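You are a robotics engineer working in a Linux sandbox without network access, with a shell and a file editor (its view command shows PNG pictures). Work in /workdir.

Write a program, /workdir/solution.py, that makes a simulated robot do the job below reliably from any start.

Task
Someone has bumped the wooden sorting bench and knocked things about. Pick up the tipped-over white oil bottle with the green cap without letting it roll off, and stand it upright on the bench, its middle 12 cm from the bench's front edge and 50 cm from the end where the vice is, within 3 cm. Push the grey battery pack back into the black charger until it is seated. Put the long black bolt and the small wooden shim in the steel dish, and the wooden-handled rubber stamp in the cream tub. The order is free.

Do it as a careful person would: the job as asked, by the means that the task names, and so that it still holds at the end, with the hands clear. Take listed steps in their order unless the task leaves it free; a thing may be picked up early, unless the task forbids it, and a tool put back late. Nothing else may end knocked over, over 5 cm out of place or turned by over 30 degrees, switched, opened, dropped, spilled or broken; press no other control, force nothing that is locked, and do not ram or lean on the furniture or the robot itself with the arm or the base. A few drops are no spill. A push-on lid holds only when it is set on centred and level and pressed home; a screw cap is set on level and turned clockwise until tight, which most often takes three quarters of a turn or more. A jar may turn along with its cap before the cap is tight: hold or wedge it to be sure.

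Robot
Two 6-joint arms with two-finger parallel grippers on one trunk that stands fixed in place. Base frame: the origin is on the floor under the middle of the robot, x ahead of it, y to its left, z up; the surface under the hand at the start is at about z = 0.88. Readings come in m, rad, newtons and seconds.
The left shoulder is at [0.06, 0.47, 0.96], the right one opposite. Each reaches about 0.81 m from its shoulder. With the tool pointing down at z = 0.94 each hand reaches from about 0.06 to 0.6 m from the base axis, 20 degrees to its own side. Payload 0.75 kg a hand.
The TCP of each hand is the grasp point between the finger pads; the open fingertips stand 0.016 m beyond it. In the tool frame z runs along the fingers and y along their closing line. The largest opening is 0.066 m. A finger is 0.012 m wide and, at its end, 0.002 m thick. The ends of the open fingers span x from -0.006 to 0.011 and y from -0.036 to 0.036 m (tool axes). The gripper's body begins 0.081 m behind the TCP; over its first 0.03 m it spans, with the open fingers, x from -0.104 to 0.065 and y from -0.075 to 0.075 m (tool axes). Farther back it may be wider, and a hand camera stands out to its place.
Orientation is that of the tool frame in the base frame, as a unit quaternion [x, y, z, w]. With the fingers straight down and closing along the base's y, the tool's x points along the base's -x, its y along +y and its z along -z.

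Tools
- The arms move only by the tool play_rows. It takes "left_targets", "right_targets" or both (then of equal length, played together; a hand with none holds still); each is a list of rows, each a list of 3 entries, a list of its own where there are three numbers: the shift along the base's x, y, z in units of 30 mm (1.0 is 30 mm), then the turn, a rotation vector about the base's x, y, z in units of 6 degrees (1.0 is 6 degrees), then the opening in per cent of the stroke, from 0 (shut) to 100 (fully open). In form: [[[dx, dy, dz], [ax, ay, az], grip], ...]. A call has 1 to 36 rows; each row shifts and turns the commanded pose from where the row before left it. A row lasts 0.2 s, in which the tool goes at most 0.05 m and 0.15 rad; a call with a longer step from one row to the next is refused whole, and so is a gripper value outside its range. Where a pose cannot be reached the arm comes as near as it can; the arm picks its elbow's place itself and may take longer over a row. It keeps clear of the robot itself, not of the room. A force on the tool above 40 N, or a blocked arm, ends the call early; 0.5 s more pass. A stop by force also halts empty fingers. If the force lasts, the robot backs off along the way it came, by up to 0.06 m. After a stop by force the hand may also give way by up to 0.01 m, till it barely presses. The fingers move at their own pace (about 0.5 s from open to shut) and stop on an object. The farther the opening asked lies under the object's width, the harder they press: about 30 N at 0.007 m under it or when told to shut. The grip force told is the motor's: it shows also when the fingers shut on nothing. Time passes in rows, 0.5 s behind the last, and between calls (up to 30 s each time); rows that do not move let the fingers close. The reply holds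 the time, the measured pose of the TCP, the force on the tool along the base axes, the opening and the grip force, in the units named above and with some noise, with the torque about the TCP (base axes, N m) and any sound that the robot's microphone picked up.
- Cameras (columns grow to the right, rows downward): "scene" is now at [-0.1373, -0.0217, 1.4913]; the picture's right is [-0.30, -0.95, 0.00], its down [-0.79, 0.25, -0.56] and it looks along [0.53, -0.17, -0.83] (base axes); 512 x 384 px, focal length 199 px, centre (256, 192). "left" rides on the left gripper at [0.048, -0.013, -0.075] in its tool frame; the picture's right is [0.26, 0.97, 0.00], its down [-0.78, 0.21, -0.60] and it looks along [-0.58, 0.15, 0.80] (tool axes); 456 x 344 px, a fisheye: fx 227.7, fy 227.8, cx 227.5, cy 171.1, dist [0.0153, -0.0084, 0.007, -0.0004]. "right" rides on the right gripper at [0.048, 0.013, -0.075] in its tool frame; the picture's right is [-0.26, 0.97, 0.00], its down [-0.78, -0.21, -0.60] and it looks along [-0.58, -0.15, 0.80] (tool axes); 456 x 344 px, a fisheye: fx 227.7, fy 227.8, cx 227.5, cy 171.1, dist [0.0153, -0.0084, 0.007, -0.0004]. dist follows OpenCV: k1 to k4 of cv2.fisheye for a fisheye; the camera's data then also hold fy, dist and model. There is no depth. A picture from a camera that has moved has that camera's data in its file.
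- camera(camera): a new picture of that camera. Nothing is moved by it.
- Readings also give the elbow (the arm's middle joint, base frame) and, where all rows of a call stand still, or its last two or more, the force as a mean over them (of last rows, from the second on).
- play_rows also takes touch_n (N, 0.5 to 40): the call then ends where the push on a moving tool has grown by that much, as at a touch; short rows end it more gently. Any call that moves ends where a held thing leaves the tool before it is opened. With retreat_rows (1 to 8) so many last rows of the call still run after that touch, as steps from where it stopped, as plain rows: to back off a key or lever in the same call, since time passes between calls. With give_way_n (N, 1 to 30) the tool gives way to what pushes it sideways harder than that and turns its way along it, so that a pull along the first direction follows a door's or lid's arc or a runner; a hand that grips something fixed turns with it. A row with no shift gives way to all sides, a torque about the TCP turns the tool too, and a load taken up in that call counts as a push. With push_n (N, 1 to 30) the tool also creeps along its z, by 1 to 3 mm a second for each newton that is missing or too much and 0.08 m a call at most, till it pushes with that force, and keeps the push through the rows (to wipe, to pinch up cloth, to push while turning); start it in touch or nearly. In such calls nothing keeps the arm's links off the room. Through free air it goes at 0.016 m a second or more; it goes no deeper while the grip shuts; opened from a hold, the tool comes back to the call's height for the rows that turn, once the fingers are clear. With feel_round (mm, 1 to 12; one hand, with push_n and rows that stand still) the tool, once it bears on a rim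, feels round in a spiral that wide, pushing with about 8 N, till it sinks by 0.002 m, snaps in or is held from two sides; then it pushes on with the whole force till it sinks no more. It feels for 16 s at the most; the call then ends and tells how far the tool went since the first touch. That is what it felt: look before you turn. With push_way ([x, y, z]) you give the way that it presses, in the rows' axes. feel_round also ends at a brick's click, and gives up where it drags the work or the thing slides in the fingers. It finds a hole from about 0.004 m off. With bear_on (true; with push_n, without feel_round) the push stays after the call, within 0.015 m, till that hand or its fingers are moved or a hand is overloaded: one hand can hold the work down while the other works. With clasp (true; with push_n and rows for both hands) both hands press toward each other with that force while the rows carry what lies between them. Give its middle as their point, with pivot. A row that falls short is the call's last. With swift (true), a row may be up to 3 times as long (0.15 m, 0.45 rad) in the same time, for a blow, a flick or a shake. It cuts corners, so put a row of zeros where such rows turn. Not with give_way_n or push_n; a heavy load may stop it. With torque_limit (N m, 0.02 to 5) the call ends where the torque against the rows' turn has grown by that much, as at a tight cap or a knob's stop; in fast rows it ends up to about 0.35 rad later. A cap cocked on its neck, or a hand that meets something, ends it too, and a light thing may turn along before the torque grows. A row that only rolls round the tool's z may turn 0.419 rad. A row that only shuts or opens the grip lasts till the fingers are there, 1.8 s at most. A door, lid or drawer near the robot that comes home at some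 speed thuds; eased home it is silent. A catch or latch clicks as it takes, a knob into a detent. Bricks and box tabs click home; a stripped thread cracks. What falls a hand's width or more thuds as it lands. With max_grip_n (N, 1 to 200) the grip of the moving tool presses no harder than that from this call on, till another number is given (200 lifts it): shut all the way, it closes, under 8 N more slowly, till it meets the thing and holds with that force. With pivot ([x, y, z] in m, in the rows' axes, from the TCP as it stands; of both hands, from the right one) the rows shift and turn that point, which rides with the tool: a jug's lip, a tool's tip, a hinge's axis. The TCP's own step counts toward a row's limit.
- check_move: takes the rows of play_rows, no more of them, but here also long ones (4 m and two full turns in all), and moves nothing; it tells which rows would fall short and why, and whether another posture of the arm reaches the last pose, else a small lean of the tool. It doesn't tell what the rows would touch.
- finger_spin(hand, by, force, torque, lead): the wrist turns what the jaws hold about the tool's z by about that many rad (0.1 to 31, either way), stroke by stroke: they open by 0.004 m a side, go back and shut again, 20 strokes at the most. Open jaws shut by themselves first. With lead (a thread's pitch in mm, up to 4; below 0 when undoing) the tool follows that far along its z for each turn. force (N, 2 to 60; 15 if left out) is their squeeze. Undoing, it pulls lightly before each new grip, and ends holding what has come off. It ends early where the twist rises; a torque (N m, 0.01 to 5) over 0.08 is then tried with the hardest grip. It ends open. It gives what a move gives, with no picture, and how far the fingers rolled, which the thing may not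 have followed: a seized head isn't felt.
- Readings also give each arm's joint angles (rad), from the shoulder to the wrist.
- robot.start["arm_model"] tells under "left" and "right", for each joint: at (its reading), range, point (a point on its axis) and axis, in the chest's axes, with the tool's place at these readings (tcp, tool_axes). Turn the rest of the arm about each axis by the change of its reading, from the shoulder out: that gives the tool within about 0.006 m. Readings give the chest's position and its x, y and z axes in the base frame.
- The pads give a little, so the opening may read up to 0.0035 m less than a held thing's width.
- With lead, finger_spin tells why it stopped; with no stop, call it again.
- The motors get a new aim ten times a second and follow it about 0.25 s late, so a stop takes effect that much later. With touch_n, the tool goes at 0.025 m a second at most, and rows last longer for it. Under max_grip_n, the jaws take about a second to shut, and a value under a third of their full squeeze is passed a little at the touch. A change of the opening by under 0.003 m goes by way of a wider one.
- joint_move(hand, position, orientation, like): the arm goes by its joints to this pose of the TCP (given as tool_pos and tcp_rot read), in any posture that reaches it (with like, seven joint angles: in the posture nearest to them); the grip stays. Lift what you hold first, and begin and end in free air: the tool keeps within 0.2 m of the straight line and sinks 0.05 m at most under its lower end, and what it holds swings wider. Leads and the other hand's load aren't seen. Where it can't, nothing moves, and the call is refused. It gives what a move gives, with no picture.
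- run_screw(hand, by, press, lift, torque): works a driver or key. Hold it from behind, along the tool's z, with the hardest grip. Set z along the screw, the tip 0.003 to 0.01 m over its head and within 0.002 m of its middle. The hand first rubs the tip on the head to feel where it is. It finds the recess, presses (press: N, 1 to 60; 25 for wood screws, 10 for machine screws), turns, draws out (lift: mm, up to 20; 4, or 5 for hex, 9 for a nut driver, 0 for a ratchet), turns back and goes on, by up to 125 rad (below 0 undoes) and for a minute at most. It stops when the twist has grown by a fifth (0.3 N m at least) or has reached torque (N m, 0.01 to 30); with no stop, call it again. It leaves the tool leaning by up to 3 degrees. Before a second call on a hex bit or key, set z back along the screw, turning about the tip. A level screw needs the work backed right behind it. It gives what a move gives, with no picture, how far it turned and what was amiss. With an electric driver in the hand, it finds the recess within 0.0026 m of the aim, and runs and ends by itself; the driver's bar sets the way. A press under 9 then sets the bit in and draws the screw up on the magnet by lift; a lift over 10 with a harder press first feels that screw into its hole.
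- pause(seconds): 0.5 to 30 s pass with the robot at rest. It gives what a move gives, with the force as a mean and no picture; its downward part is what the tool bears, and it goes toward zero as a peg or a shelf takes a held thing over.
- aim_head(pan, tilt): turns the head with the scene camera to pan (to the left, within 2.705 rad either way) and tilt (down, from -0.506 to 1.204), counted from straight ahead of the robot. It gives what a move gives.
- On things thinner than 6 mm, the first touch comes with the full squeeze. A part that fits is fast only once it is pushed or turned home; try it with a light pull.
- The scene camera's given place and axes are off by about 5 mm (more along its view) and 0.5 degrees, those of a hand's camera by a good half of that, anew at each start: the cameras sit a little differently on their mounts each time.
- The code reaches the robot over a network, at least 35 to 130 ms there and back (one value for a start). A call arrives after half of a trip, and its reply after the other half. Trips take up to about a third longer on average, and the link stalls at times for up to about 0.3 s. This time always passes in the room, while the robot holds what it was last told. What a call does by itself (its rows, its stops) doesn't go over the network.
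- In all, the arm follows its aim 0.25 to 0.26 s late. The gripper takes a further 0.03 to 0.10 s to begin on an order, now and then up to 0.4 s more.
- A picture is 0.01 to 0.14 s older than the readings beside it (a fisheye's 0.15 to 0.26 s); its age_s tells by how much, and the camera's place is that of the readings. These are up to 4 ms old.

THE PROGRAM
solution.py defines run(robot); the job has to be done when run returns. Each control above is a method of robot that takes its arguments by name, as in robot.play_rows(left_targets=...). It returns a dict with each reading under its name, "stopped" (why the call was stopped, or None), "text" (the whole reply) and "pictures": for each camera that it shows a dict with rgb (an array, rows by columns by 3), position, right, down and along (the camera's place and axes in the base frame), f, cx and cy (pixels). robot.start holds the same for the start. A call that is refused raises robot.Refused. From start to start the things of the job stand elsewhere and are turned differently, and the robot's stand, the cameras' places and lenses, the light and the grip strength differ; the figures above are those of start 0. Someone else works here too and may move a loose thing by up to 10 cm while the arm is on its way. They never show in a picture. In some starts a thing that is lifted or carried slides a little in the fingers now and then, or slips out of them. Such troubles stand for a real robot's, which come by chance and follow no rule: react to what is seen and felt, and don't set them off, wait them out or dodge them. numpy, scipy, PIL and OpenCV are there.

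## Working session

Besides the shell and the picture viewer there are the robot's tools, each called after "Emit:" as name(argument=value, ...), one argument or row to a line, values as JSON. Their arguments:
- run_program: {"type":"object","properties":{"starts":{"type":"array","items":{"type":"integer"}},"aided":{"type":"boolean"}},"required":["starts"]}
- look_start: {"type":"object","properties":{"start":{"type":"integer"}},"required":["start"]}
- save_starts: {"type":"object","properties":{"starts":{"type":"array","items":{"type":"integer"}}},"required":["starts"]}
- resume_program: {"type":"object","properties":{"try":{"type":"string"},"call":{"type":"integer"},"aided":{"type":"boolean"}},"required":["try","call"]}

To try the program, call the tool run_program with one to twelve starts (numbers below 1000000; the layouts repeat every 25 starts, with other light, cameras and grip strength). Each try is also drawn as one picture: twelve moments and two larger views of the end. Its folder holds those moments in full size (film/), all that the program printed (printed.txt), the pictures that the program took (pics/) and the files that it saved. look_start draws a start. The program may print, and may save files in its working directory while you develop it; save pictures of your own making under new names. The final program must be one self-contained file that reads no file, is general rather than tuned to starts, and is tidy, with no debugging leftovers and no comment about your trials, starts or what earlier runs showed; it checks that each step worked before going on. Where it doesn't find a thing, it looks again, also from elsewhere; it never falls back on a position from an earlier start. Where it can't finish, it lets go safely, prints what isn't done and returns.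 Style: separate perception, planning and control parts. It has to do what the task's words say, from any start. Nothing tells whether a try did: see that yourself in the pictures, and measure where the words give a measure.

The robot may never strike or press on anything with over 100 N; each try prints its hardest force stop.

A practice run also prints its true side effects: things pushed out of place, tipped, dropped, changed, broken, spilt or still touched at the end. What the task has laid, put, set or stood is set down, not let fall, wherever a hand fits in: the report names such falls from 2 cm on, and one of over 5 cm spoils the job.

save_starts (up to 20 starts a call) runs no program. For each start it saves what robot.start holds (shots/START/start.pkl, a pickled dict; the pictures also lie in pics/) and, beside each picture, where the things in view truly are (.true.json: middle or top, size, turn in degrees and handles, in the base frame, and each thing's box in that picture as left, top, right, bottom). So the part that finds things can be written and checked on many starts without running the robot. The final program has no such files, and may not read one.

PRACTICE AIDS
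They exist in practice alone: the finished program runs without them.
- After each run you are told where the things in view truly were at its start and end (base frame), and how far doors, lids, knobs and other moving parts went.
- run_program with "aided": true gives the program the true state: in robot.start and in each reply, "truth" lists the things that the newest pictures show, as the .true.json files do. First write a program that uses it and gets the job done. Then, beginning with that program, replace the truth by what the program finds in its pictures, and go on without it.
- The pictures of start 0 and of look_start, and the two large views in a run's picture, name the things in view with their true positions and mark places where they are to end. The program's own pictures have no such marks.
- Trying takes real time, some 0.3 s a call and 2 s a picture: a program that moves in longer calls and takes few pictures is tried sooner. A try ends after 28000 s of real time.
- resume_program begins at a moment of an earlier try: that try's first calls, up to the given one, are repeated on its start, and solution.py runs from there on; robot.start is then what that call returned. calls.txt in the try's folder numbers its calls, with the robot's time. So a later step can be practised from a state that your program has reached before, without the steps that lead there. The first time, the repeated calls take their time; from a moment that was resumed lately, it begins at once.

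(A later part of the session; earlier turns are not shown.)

Emit:
run_program(
  starts=[4020,4021,4022,4023,4024,4029,4035,4040],
)

```text
start 4020: the program ran to its end; ended at 457 s after 206 calls; force stops 0; side effects: none; picture: runs/038_start4020/film.png
truly, at the start (base frame, m): battery charger middle [0.715, -0.301, 0.904], turned -83.0 degrees; roller bolt middle [0.482, -0.055, 0.884], turned -90.0 degrees; steel parts dish middle [0.676, -0.102, 0.901], turned -45.0 degrees; wooden shim middle [0.487, -0.215, 0.89], turned 153.0 degrees; silicone oil bottle middle [0.444, -0.437, 0.902], turned 2.0 degrees; side bench top top [0.638, -0.52, 0.88], turned -90.0 degrees; rubber stamp middle [0.45, -0.32, 0.919], turned -90.0 degrees; empty plastic tub middle [0.491, 0.071, 0.91], turned -77.0 degrees; spare battery pack middle [0.39, -0.07, 0.907], turned -90.0 degrees; vice jaw middle [0.333, 0.22, 0.95], slid to -0.0 (shut 0.0, open 0.08); vice screw bar middle [0.258, 0.22, 0.926], turned to -0.0 degrees (shut 0.0, open 200.0)
truly, at the end (base frame, m): battery charger middle [0.716, -0.301, 0.904], turned -83.0 degrees; roller bolt middle [0.692, -0.115, 0.899], turned 98.0 degrees; steel parts dish middle [0.676, -0.102, 0.901], turned -45.0 degrees; wooden shim middle [0.671, -0.094, 0.901], turned -155.0 degrees; silicone oil bottle middle [0.45, -0.152, 0.941], turned -31.0 degrees; side bench top top [0.638, -0.52, 0.88], turned -90.0 degrees; rubber stamp middle [0.492, 0.072, 0.923], turned 76.0 degrees; empty plastic tub middle [0.491, 0.071, 0.91], turned -77.0 degrees; ink pad middle [0.41, -0.68, 0.888], turned -90.0 degrees; motor test switch middle [0.53, -0.8, 0.951], turned to 0.0 degrees (shut 0.0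, open 60.0)
truly, parts that move: vice jaw slides from 0 (shut) to 80 (open) mm: -0 at the start, -0 to -0 on the way, -0 at the end; vice screw bar turns from 0 (shut) to 200 (open) degrees: -0 at the start, -0 to -0 on the way, -0 at the end; motor test switch turns from 0 (shut) to 60 (open) degrees: 0 at the start, 0 to 0 on the way, 0 at the end; second left small parts cabinet drawer slides from 0 (shut) to 125 (open) mm: 0 at the start, 0 to 0 on the way, 0 at the end; top left small parts cabinet drawer slides from 0 (shut) to 125 (open) mm: 0 at the start, 0 to 0 on the way, 0 at the end; second second small parts cabinet drawer slides from 0 (shut) to 125 (open) mm: 0 at the start, 0 to 0 on the way, 0 at the end; third left small parts cabinet drawer slides from 0 (shut) to 125 (open) mm: 0 at the start, 0 to 0 on the way, 0 at the end; top second small parts cabinet drawer slides from 0 (shut) to 125 (open) mm: 0 at the start, 0 to 0 on the way, 0 at the end

start 4021: the program ran to its end; ended at 521 s after 217 calls; force stops 0; side effects: none; picture: runs/038_start4021/film.png
truly, at the start (base frame, m): battery charger middle [0.634, -0.228, 0.904], turned -123.0 degrees; roller bolt middle [0.432, -0.005, 0.884], turned -90.0 degrees; steel parts dish middle [0.577, 0.016, 0.901], turned -154.0 degrees; wooden shim middle [0.297, -0.216, 0.89], turned 80.0 degrees; silicone oil bottle middle [0.394, -0.387, 0.902], turned 2.0 degrees; side bench top top [0.588, -0.47, 0.88], turned -90.0 degrees; rubber stamp middle [0.4, -0.269, 0.919], turned -90.0 degrees; empty plastic tub middle [0.343, 0.086, 0.91], turned -9.0 degrees; vice jaw middle [0.283, 0.27, 0.95], slid to -0.0 (shut 0.0, open 0.08); lid middle [0.394, -0.444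, 0.902], turned 2.0 degrees; vice screw bar middle [0.208, 0.27, 0.926], turned to -0.0 degrees (shut 0.0, open 200.0); spare battery pack middle [0.34, -0.02, 0.907], turned -90.0 degrees; parts scale tare button middle [0.514, -0.505, 0.899], slid to -0.0 (shut 0.0, open 0.002); parts scale middle [0.6, -0.45, 0.889], turned -90.0 degrees; ink pad middle [0.36, -0.63, 0.888], turned -90.0 degrees
truly, at the end (base frame, m): battery charger middle [0.634, -0.229, 0.904], turned -122.0 degrees; roller bolt middle [0.562, 0.018, 0.899], turned -113.0 degrees; steel parts dish middle [0.577, 0.016, 0.901], turned -154.0 degrees; wooden shim middle [0.576, 0.019, 0.911], turned 45.0 degrees; silicone oil bottle middle [0.4, -0.102, 0.941], turned -29.0 degrees; side bench top top [0.588, -0.47, 0.88], turned -90.0 degrees; rubber stamp middle [0.346, 0.086, 0.923], turned 89.0 degrees; empty plastic tub middle [0.343, 0.086, 0.91], turned -9.0 degrees; ink pad middle [0.36, -0.63, 0.888], turned -90.0 degrees; motor test switch middle [0.48, -0.75, 0.951], turned to 0.0 degrees (shut 0.0, open 60.0); parts scale tare button middle [0.514, -0.505, 0.899], slid to -0.0 (shut 0.0, open 0.002)
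truly, parts that move: vice jaw slides from 0 (shut) to 80 (open) mm: -0 at the start, -0 to -0 on the way, -0 at the end; vice screw bar turns from 0 (shut) to 200 (open) degrees: -0 at the start, -0 to -0 on the way, -0 at the end; parts scale tare button slides from 0 (shut) to 2 (open) mm: -0 at the start, -0 to -0 on the way, -0 at the end; motor test switch turns from 0 (shut) to 60 (open) degrees: 0 at the start, 0 to 0 on the way, 0 at the end; second left small parts cabinet drawer slides from 0 (shut) to 125 (open) mm: 0 at the start, 0 to 0 on the way, 0 at the end; top left small parts cabinet drawer slides from 0 (shut) to 125 (open) mm: 0 at the start, 0 to 0 on the way, 0 at the end; second second small parts cabinet drawer slides from 0 (shut) to 125 (open) mm: 0 at the start, 0 to 0 on the way, 0 at the end; top second small parts cabinet drawer slides from 0 (shut) to 125 (open) mm: 0 at the start, 0 to 0 on the way, 0 at the end

start 4022: the program ran to its end; ended at 471 s after 207 calls; force stops 0; side effects: none; picture: runs/038_start4022/film.png
truly, at the start (base frame, m): battery charger middle [0.547, -0.197, 0.904], turned -86.0 degrees; roller bolt middle [0.432, -0.005, 0.884], turned -90.0 degrees; steel parts dish middle [0.576, -0.061, 0.901], turned -2.0 degrees; wooden shim middle [0.388, -0.159, 0.89], turned -4.0 degrees; silicone oil bottle middle [0.394, -0.387, 0.902], turned 2.0 degrees; side bench top top [0.588, -0.47, 0.88], turned -90.0 degrees; rubber stamp middle [0.4, -0.269, 0.919], turned -90.0 degrees; empty plastic tub middle [0.433, 0.128, 0.91], turned -148.0 degrees; spare battery pack middle [0.34, -0.02, 0.907], turned -90.0 degrees; vice jaw middle [0.283, 0.27, 0.95], slid to -0.0 (shut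 0.0, open 0.08); vice screw bar middle [0.208, 0.27, 0.926], turned to -0.0 degrees (shut 0.0, open 200.0); lid middle [0.394, -0.444, 0.902], turned 2.0 degrees; route card middle [0.6, 0.2, 0.881], turned -90.0 degrees
truly, at the end (base frame, m): battery charger middle [0.547, -0.197, 0.904], turned -86.0 degrees; roller bolt middle [0.565, -0.074, 0.898], turned -19.0 degrees; steel parts dish middle [0.576, -0.061, 0.901], turned -2.0 degrees; wooden shim middle [0.576, -0.069, 0.911], turned 16.0 degrees; silicone oil bottle middle [0.401, -0.103, 0.941], turned -15.0 degrees; side bench top top [0.588, -0.47, 0.88], turned -90.0 degrees; rubber stamp middle [0.432, 0.129, 0.923], turned 30.0 degrees; empty plastic tub middle [0.433, 0.128, 0.91], turned -148.0 degrees; ink pad middle [0.36, -0.63, 0.888], turned -90.0 degrees; motor test switch middle [0.48, -0.75, 0.951], turned to 0.0 degrees (shut 0.0, open 60.0); parts scale tare button middle [0.514, -0.505, 0.899], slid to -0.0 (shut 0.0, open 0.002); vice jaw middle [0.283, 0.27, 0.95], slid to -0.0 (shut 0.0, open 0.08)
truly, parts that move: vice jaw slides from 0 (shut) to 80 (open) mm: -0 at the start, -0 to -0 on the way, -0 at the end; vice screw bar turns from 0 (shut) to 200 (open) degrees: -0 at the start, -0 to -0 on the way, -0 at the end; motor test switch turns from 0 (shut) to 60 (open) degrees: 0 at the start, 0 to 0 on the way, 0 at the end; second left small parts cabinet drawer slides from 0 (shut) to 125 (open) mm: 0 at the start, 0 to 0 on the way, 0 at the end; top left small parts cabinet drawer slides from 0 (shut) to 125 (open) mm: 0 at the start, 0 to 0 on the way, 0 at the end; second second small parts cabinet drawer slides from 0 (shut) to 125 (open) mm: 0 at the start, 0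 to 0 on the way, 0 at the end; top right small parts cabinet drawer slides from 0 (shut) to 125 (open) mm: 0 at the start, 0 to 0 on the way, 0 at the end; second right small parts cabinet drawer slides from 0 (shut) to 125 (open) mm: 0 at the start, 0 to 0 on the way, 0 at the end

start 4023: the program ran to its end; ended at 508 s after 217 calls; force stops 0; side effects: none; picture: runs/038_start4023/film.png
truly, at the start (base frame, m): battery charger middle [0.611, -0.32, 0.904], turned 42.0 degrees; roller bolt middle [0.382, -0.055, 0.884], turned -90.0 degrees; steel parts dish middle [0.582, -0.116, 0.901], turned -70.0 degrees; wooden shim middle [0.36, -0.216, 0.89], turned -30.0 degrees; silicone oil bottle middle [0.344, -0.437, 0.902], turned 2.0 degrees; side bench top top [0.538, -0.52, 0.88], turned -90.0 degrees; rubber stamp middle [0.35, -0.319, 0.919], turned -90.0 degrees; empty plastic tub middle [0.454, 0.063, 0.91], turned -91.0 degrees; lid middle [0.344, -0.494, 0.902], turned 2.0 degrees; parts scale tare button middle [0.464, -0.555, 0.899], slid to -0.0 (shut 0.0, open 0.002); vice jaw middle [0.233, 0.22, 0.95], slid to -0.0 (shut 0.0, open 0.08); parts scale middle [0.55, -0.5, 0.889], turned -90.0 degrees; vice screw bar middle [0.158, 0.22, 0.926], turned to -0.0 degrees (shut 0.0, open 200.0); ink pad middle [0.31, -0.68, 0.888], turned -90.0 degrees; spare battery pack middle [0.29, -0.07, 0.907], turned -90.0 degrees; battery charger cord middle [0.636, -0.237, 0.889]
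truly, at the end (base frame, m): battery charger middle [0.613, -0.319, 0.904], turned 42.0 degrees; steel parts dish middle [0.582, -0.116, 0.901], turned -70.0 degrees; wooden shim middle [0.573, -0.114, 0.909], turned 62.0 degrees; silicone oil bottle middle [0.35, -0.151, 0.941], turned 90.0 degrees; side bench top top [0.538, -0.52, 0.88], turned -90.0 degrees; rubber stamp middle [0.373, 0.055, 0.923], turned -164.0 degrees; empty plastic tub middle [0.374, 0.056, 0.91], turned -90.0 degrees; ink pad middle [0.31, -0.68, 0.888], turned -90.0 degrees; motor test switch middle [0.43, -0.8, 0.951], turned to 0.0 degrees (shut 0.0, open 60.0); parts scale tare button middle [0.464, -0.555, 0.899], slid to -0.0 (shut 0.0, open 0.002)
truly, parts that move: parts scale tare button slides from 0 (shut) to 2 (open) mm: -0 at the start, -0 to -0 on the way, -0 at the end; vice jaw slides from 0 (shut) to 80 (open) mm: -0 at the start, -0 to -0 on the way, -0 at the end; vice screw bar turns from 0 (shut) to 200 (open) degrees: -0 at the start, -0 to -0 on the way, -0 at the end; motor test switch turns from 0 (shut) to 60 (open) degrees: 0 at the start, 0 to 0 on the way, 0 at the end; second second small parts cabinet drawer slides from 0 (shut) to 125 (open) mm: 0 at the start, 0 to 0 on the way, 0 at the end; second left small parts cabinet drawer slides from 0 (shut) to 125 (open) mm: 0 at the start, 0 to 0 on the way, 0 at the end; top second small parts cabinet drawer slides from 0 (shut) to 125 (open) mm: 0 at the start, 0 to 0 on the way, 0 at the end; top left small parts cabinet drawer slides from 0 (shut) to 125 (open) mm: 0 at the start, 0 to 0 on the way, 0 at the end
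Starting the step afresh: the tub is not where it was.

start 4024: the program ran to its end; ended at 467 s after 197 calls; force stops 0; side effects: none; picture: runs/038_start4024/film.png
truly, at the start (base frame, m): battery charger middle [0.515, -0.233, 0.904], turned -80.0 degrees; roller bolt middle [0.382, -0.055, 0.884], turned -90.0 degrees; steel parts dish middle [0.604, -0.075, 0.901], turned 9.0 degrees; wooden shim middle [0.29, -0.184, 0.89], turned 123.0 degrees; silicone oil bottle middle [0.344, -0.437, 0.902], turned 2.0 degrees; side bench top top [0.538, -0.52, 0.88], turned -90.0 degrees; rubber stamp middle [0.35, -0.319, 0.919], turned -90.0 degrees; empty plastic tub middle [0.385, 0.088, 0.91], turned -30.0 degrees; spare battery pack middle [0.29, -0.07, 0.907], turned -90.0 degrees; vice jaw middle [0.233, 0.22, 0.95], slid to -0.0 (shut 0.0, open 0.08); lid middle [0.344, -0.494, 0.902], turned 2.0 degrees; vice screw bar middle [0.158, 0.22, 0.926], turned to -0.0 degrees (shut 0.0, open 200.0); parts scale middle [0.55, -0.5, 0.889], turned -90.0 degrees; battery charger cord middle [0.656, -0.215, 0.886]
truly, at the end (base frame, m): battery charger middle [0.515, -0.233, 0.904], turned -80.0 degrees; roller bolt middle [0.594, -0.094, 0.899], turned 97.0 degrees; steel parts dish middle [0.604, -0.075, 0.901], turned 9.0 degrees; wooden shim middle [0.601, -0.07, 0.904], turned 23.0 degrees; silicone oil bottle middle [0.35, -0.151, 0.941], turned 0.0 degrees; side bench top top [0.538, -0.52, 0.88], turned -90.0 degrees; rubber stamp middle [0.386, 0.088, 0.923], turned 165.0 degrees; empty plastic tub middle [0.385, 0.088, 0.91], turned -30.0 degrees; ink pad middle [0.31, -0.68, 0.888], turned -90.0 degrees; motor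 test switch middle [0.43, -0.8, 0.951], turned to 0.0 degrees (shut 0.0, open 60.0); parts scale tare button middle [0.464, -0.555, 0.899], slid to -0.0 (shut 0.0, open 0.002)
truly, parts that move: vice jaw slides from 0 (shut) to 80 (open) mm: -0 at the start, -0 to -0 on the way, -0 at the end; vice screw bar turns from 0 (shut) to 200 (open) degrees: -0 at the start, -0 to -0 on the way, -0 at the end; motor test switch turns from 0 (shut) to 60 (open) degrees: 0 at the start, 0 to 0 on the way, 0 at the end; second second small parts cabinet drawer slides from 0 (shut) to 125 (open) mm: 0 at the start, 0 to 0 on the way, 0 at the end; second left small parts cabinet drawer slides from 0 (shut) to 125 (open) mm: 0 at the start, 0 to 0 on the way, 0 at the end; top second small parts cabinet drawer slides from 0 (shut) to 125 (open) mm: 0 at the start, 0 to 0 on the way, 0 at the end; top left small parts cabinet drawer slides from 0 (shut) to 125 (open) mm: 0 at the start, 0 to 0 on the way, 0 at the end; third second small parts cabinet drawer slides from 0 (shut) to 125 (open) mm: 0 at the start, 0 to 0 on the way, 0 at the end

start 4029: the program ran to its end; ended at 678 s after 279 calls; force stops 0; side effects: none; picture: runs/038_start4029/film.png
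truly, at the start (base frame, m): battery charger middle [0.67, -0.394, 0.92], turned 67.0 degrees; roller bolt middle [0.382, -0.055, 0.884], turned -90.0 degrees; steel parts dish middle [0.535, -0.092, 0.901], turned -20.0 degrees; wooden shim middle [0.316, -0.174, 0.89], turned -115.0 degrees; silicone oil bottle middle [0.344, -0.437, 0.902], turned 2.0 degrees; side bench top top [0.538, -0.52, 0.88], turned -90.0 degrees; rubber stamp middle [0.35, -0.32, 0.919], turned -90.0 degrees; empty plastic tub middle [0.321, 0.048, 0.91], turned 152.0 degrees; lid middle [0.344, -0.494, 0.902], turned 2.0 degrees; vice jaw middle [0.233, 0.22, 0.95], slid to -0.0 (shut 0.0, open 0.08); spare battery pack middle [0.29, -0.07, 0.907], turned -90.0 degrees; vice screw bar middle [0.158, 0.22, 0.926], turned to -0.0 degrees (shut 0.0, open 200.0); parts scale middle [0.548, -0.502, 0.889], turned -91.0 degrees; battery charger cord middle [0.659, -0.282, 0.916]; ink pad middle [0.31, -0.68, 0.888], turned -90.0 degrees
truly, at the end (base frame, m): battery charger middle [0.653, -0.374, 0.92], turned 73.0 degrees; roller bolt middle [0.497, -0.044, 0.898], turned -18.0 degrees; steel parts dish middle [0.509, -0.033, 0.901], turned -23.0 degrees; wooden shim middle [0.512, -0.039, 0.909], turned -145.0 degrees; silicone oil bottle middle [0.35, -0.151, 0.941], turned -60.0 degrees; side bench top top [0.538, -0.52, 0.88], turned -90.0 degrees; rubber stamp middle [0.323, 0.048, 0.923], turned -29.0 degrees; empty plastic tub middle [0.321, 0.048, 0.91], turned 152.0 degrees; ink pad middle [0.31, -0.68, 0.888], turned -90.0 degrees; motor test switch middle [0.43, -0.8, 0.951], turned to 0.0 degrees (shut 0.0, open 60.0); parts scale tare button middle [0.462, -0.556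, 0.899], slid to -0.0 (shut 0.0, open 0.002)
truly, parts that move: vice jaw slides from 0 (shut) to 80 (open) mm: -0 at the start, -0 to -0 on the way, -0 at the end; vice screw bar turns from 0 (shut) to 200 (open) degrees: -0 at the start, -0 to -0 on the way, -0 at the end; motor test switch turns from 0 (shut) to 60 (open) degrees: 0 at the start, 0 to 0 on the way, 0 at the end; second second small parts cabinet drawer slides from 0 (shut) to 125 (open) mm: 0 at the start, 0 to 0 on the way, 0 at the end; second left small parts cabinet drawer slides from 0 (shut) to 125 (open) mm: 0 at the start, 0 to 0 on the way, 0 at the end; top second small parts cabinet drawer slides from 0 (shut) to 125 (open) mm: 0 at the start, 0 to 0 on the way, 0 at the end; top left small parts cabinet drawer slides from 0 (shut) to 125 (open) mm: 0 at the start, 0 to 0 on the way, 0 at the end; third second small parts cabinet drawer slides from 0 (shut) to 125 (open) mm: 0 at the start, 0 to 0 on the way, 0 at the end
Starting the step afresh: the dish is not where it was.

start 4035: the program ran to its end; ended at 788 s after 361 calls; force stops 0; side effects: none; picture: runs/038_start4035/film.png
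truly, at the start (base frame, m): battery charger middle [0.688, -0.333, 0.92], turned 63.0 degrees; roller bolt middle [0.432, -0.005, 0.884], turned -90.0 degrees; steel parts dish middle [0.655, -0.061, 0.901], turned -48.0 degrees; wooden shim middle [0.352, -0.108, 0.89], turned -28.0 degrees; silicone oil bottle middle [0.394, -0.387, 0.902], turned 2.0 degrees; side bench top top [0.588, -0.47, 0.88], turned -90.0 degrees; rubber stamp middle [0.4, -0.269, 0.919], turned -90.0 degrees; empty plastic tub middle [0.501, 0.111, 0.91], turned 87.0 degrees; vice jaw middle [0.283, 0.27, 0.95], slid to -0.0 (shut 0.0, open 0.08); ink pad middle [0.36, -0.63, 0.888], turned -90.0 degrees; vice screw bar middle [0.208, 0.27, 0.926], turned to -0.0 degrees (shut 0.0, open 200.0); motor test switch middle [0.48, -0.75, 0.951], turned to 0.0 degrees (shut 0.0, open 60.0)
truly, at the end (base frame, m): battery charger middle [0.701, -0.326, 0.921], turned 77.0 degrees; roller bolt middle [0.628, -0.06, 0.899], turned 150.0 degrees; steel parts dish middle [0.655, -0.061, 0.901], turned -48.0 degrees; wooden shim middle [0.66, -0.072, 0.904], turned -148.0 degrees; silicone oil bottle middle [0.401, -0.103, 0.941], turned 104.0 degrees; side bench top top [0.588, -0.47, 0.88], turned -90.0 degrees; rubber stamp middle [0.506, 0.116, 0.923], turned -179.0 degrees; empty plastic tub middle [0.501, 0.111, 0.91], turned 87.0 degrees; ink pad middle [0.36, -0.63, 0.888], turned -90.0 degrees; motor test switch middle [0.48, -0.75, 0.951], turned to 0.0 degrees (shut 0.0, open 60.0); parts scale tare button middle [0.513, -0.505, 0.899], slid to -0.0 (shut 0.0, open 0.002); vice jaw middle [0.283, 0.27, 0.95], slid to -0.0 (shut 0.0, open 0.08)
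truly, parts that move: vice jaw slides from 0 (shut) to 80 (open) mm: -0 at the start, -0 to -0 on the way, -0 at the end; vice screw bar turns from 0 (shut) to 200 (open) degrees: -0 at the start, -0 to -0 on the way, -0 at the end; motor test switch turns from 0 (shut) to 60 (open) degrees: 0 at the start, 0 to 0 on the way, 0 at the end; second left small parts cabinet drawer slides from 0 (shut) to 125 (open) mm: 0 at the start, 0 to 0 on the way, 0 at the end; top left small parts cabinet drawer slides from 0 (shut) to 125 (open) mm: 0 at the start, 0 to 0 on the way, 0 at the end; second second small parts cabinet drawer slides from 0 (shut) to 125 (open) mm: 0 at the start, 0 to 0 on the way, 0 at the end; third left small parts cabinet drawer slides from 0 (shut) to 125 (open) mm: 0 at the start, 0 to 0 on the way, 0 at the end; top second small parts cabinet drawer slides from 0 (shut) to 125 (open) mm: 0 at the start, 0 to 0 on the way, 0 at the end
Starting the step afresh: the socket is not felt where it is seen.
Starting the step afresh: the charger is not where it was.

start 4040: the program ran to its end; ended at 681 s after 299 calls; force stops 0; side effects: none; picture: runs/038_start4040/film.png
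truly, at the start (base frame, m): battery charger middle [0.702, -0.166, 0.912], turned 172.0 degrees; roller bolt middle [0.482, 0.045, 0.884], turned -90.0 degrees; steel parts dish middle [0.608, -0.005, 0.901], turned 89.0 degrees; wooden shim middle [0.397, -0.092, 0.89], turned -157.0 degrees; silicone oil bottle middle [0.444, -0.337, 0.902], turned 2.0 degrees; side bench top top [0.638, -0.42, 0.88], turned -90.0 degrees; rubber stamp middle [0.45, -0.22, 0.919], turned -90.0 degrees; empty plastic tub middle [0.491, 0.172, 0.91], turned -131.0 degrees; vice jaw middle [0.333, 0.32, 0.95], slid to -0.0 (shut 0.0, open 0.08); vice screw bar middle [0.258, 0.32, 0.926], turned to -0.0 degrees (shut 0.0, open 200.0); ink pad middle [0.41, -0.58, 0.888], turned -90.0 degrees; motor test switch middle [0.53, -0.7, 0.951], turned to 0.0 degrees (shut 0.0, open 60.0)
truly, at the end (base frame, m): battery charger middle [0.703, -0.165, 0.911], turned 171.0 degrees; steel parts dish middle [0.608, -0.005, 0.901], turned 89.0 degrees; wooden shim middle [0.597, 0.006, 0.907], turned -141.0 degrees; silicone oil bottle middle [0.447, -0.055, 0.941], turned 168.0 degrees; side bench top top [0.638, -0.42, 0.88], turned -90.0 degrees; rubber stamp middle [0.49, 0.174, 0.923], turned -91.0 degrees; empty plastic tub middle [0.491, 0.172, 0.91], turned -131.0 degrees; ink pad middle [0.41, -0.58, 0.888], turned -90.0 degrees; motor test switch middle [0.53, -0.7, 0.951], turned to 0.0 degrees (shut 0.0, open 60.0); vice screw bar middle [0.258, 0.32, 0.926], turned to -0.0 degrees (shut 0.0, open 200.0); vice jaw middle [0.333, 0.32, 0.95], slid to -0.0 (shut 0.0, open 0.08)
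truly, parts that move: vice jaw slides from 0 (shut) to 80 (open) mm: -0 at the start, -0 to -0 on the way, -0 at the end; vice screw bar turns from 0 (shut) to 200 (open) degrees: -0 at the start, -0 to -0 on the way, -0 at the end; motor test switch turns from 0 (shut) to 60 (open) degrees: 0 at the start, 0 to 0 on the way, 0 at the end; top left small parts cabinet drawer slides from 0 (shut) to 125 (open) mm: 0 at the start, 0 to 0 on the way, 0 at the end; second left small parts cabinet drawer slides from 0 (shut) to 125 (open) mm: 0 at the start, 0 to 0 on the way, 0 at the end; top second small parts cabinet drawer slides from 0 (shut) to 125 (open) mm: 0 at the start, 0 to 0 on the way, 0 at the end; second second small parts cabinet drawer slides from 0 (shut) to 125 (open) mm: 0 at the start, 0 to 0 on the way, 0 at the end; left side bench drawer slides from 0 (shut) to 385 (open) mm: 0 at the start, 0 to 0 on the way, 0 at the end
Starting the step afresh: the arm stopped: stopped in row 10 (right hand): the held thing left the tool; the commanded pose is now the measured one.
While freeing the right hand: the bottle is no longer between the fingers.
```

```bash
cd /workdir; python3 dev/endcheck.py 038 4029:dish:0.509,-0.033; cp tmp/s.png tmp/end.png; python3 - <<'E'
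import glob,cv2,numpy as np
ims=[]
for d,n in (('038_start4040',18),):
    F=sorted(f for f in glob.glob(f'runs/{d}/pics/*.png') if 'scene' not in f)[-n:]
    for f in F:
        im=cv2.resize(cv2.imread(f),None,fx=0.46,fy=0.46,interpolation=cv2.INTER_AREA); cv2.putText(im,f.split('/')[-1][:-4],(3,12),0,0.4,(0,255,255),1); ims.append(im)
cv2.imwrite('tmp/slip.png',np.vstack([np.hstack(ims[i:i+6]) for i in range(0,len(ims),6)]))
E
```

```text
(no output)
```

View /workdir/tmp/end.png

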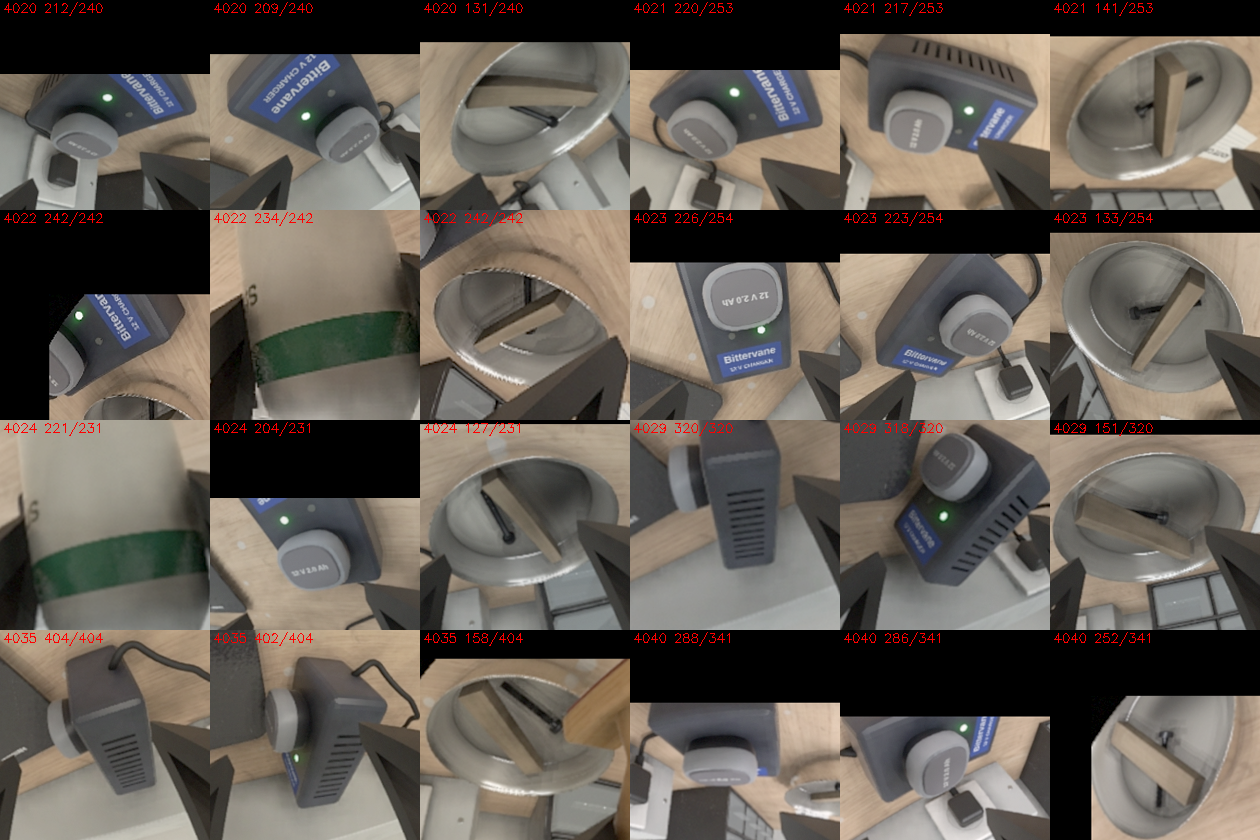

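View /workdir/tmp/slip.png

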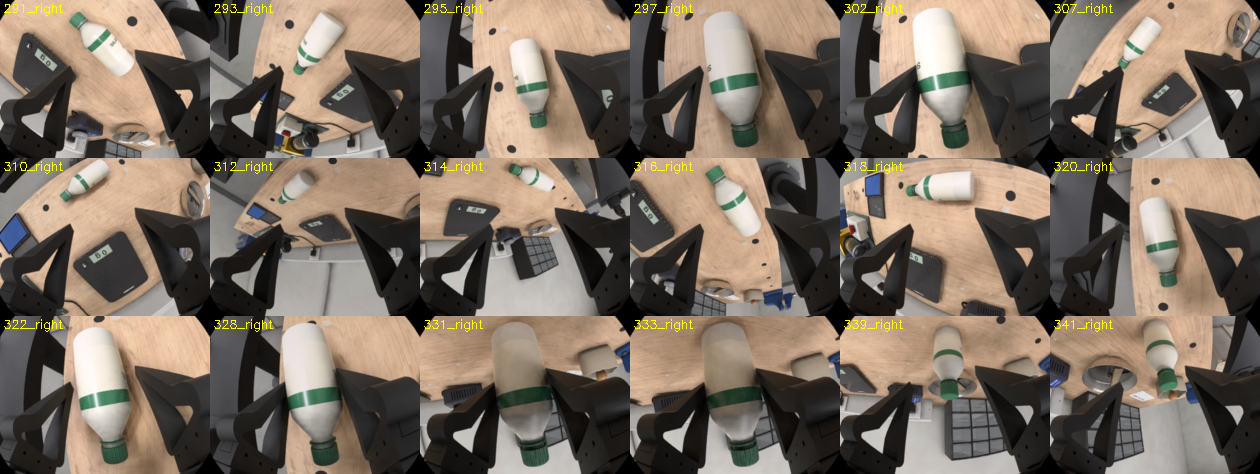

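```bash
cd /workdir; md5sum solution.py runs/034_start4000/solution.py runs/037_start4012/solution.py runs/038_start4040/solution.py; grep -l "Not done\|Stopped early" runs/03[478]_start*/printed.txt | wc -l; cat runs/03[478]_start*/printed.txt | cut -c1-110 | sort | uniq -c
```

```text
e13ccae3d462b53497d9db49919b1286  solution.py
e13ccae3d462b53497d9db49919b1286  runs/034_start4000/solution.py
e13ccae3d462b53497d9db49919b1286  runs/037_start4012/solution.py
e13ccae3d462b53497d9db49919b1286  runs/038_start4040/solution.py
0
      1 Starting the step afresh: the arm stopped: stopped in row 10 (right hand): the held thing left the tool; the c
      1 Starting the step afresh: the charger is not where it was.
      3 Starting the step afresh: the dish is not where it was.
      2 Starting the step afresh: the loaded charger has moved.
      2 Starting the step afresh: the shim is not where it was.
      2 Starting the step afresh: the socket is not felt where it is seen.
      2 Starting the step afresh: the tub is not where it was.
      1 While freeing the right hand: the bottle is no longer between the fingers.
```

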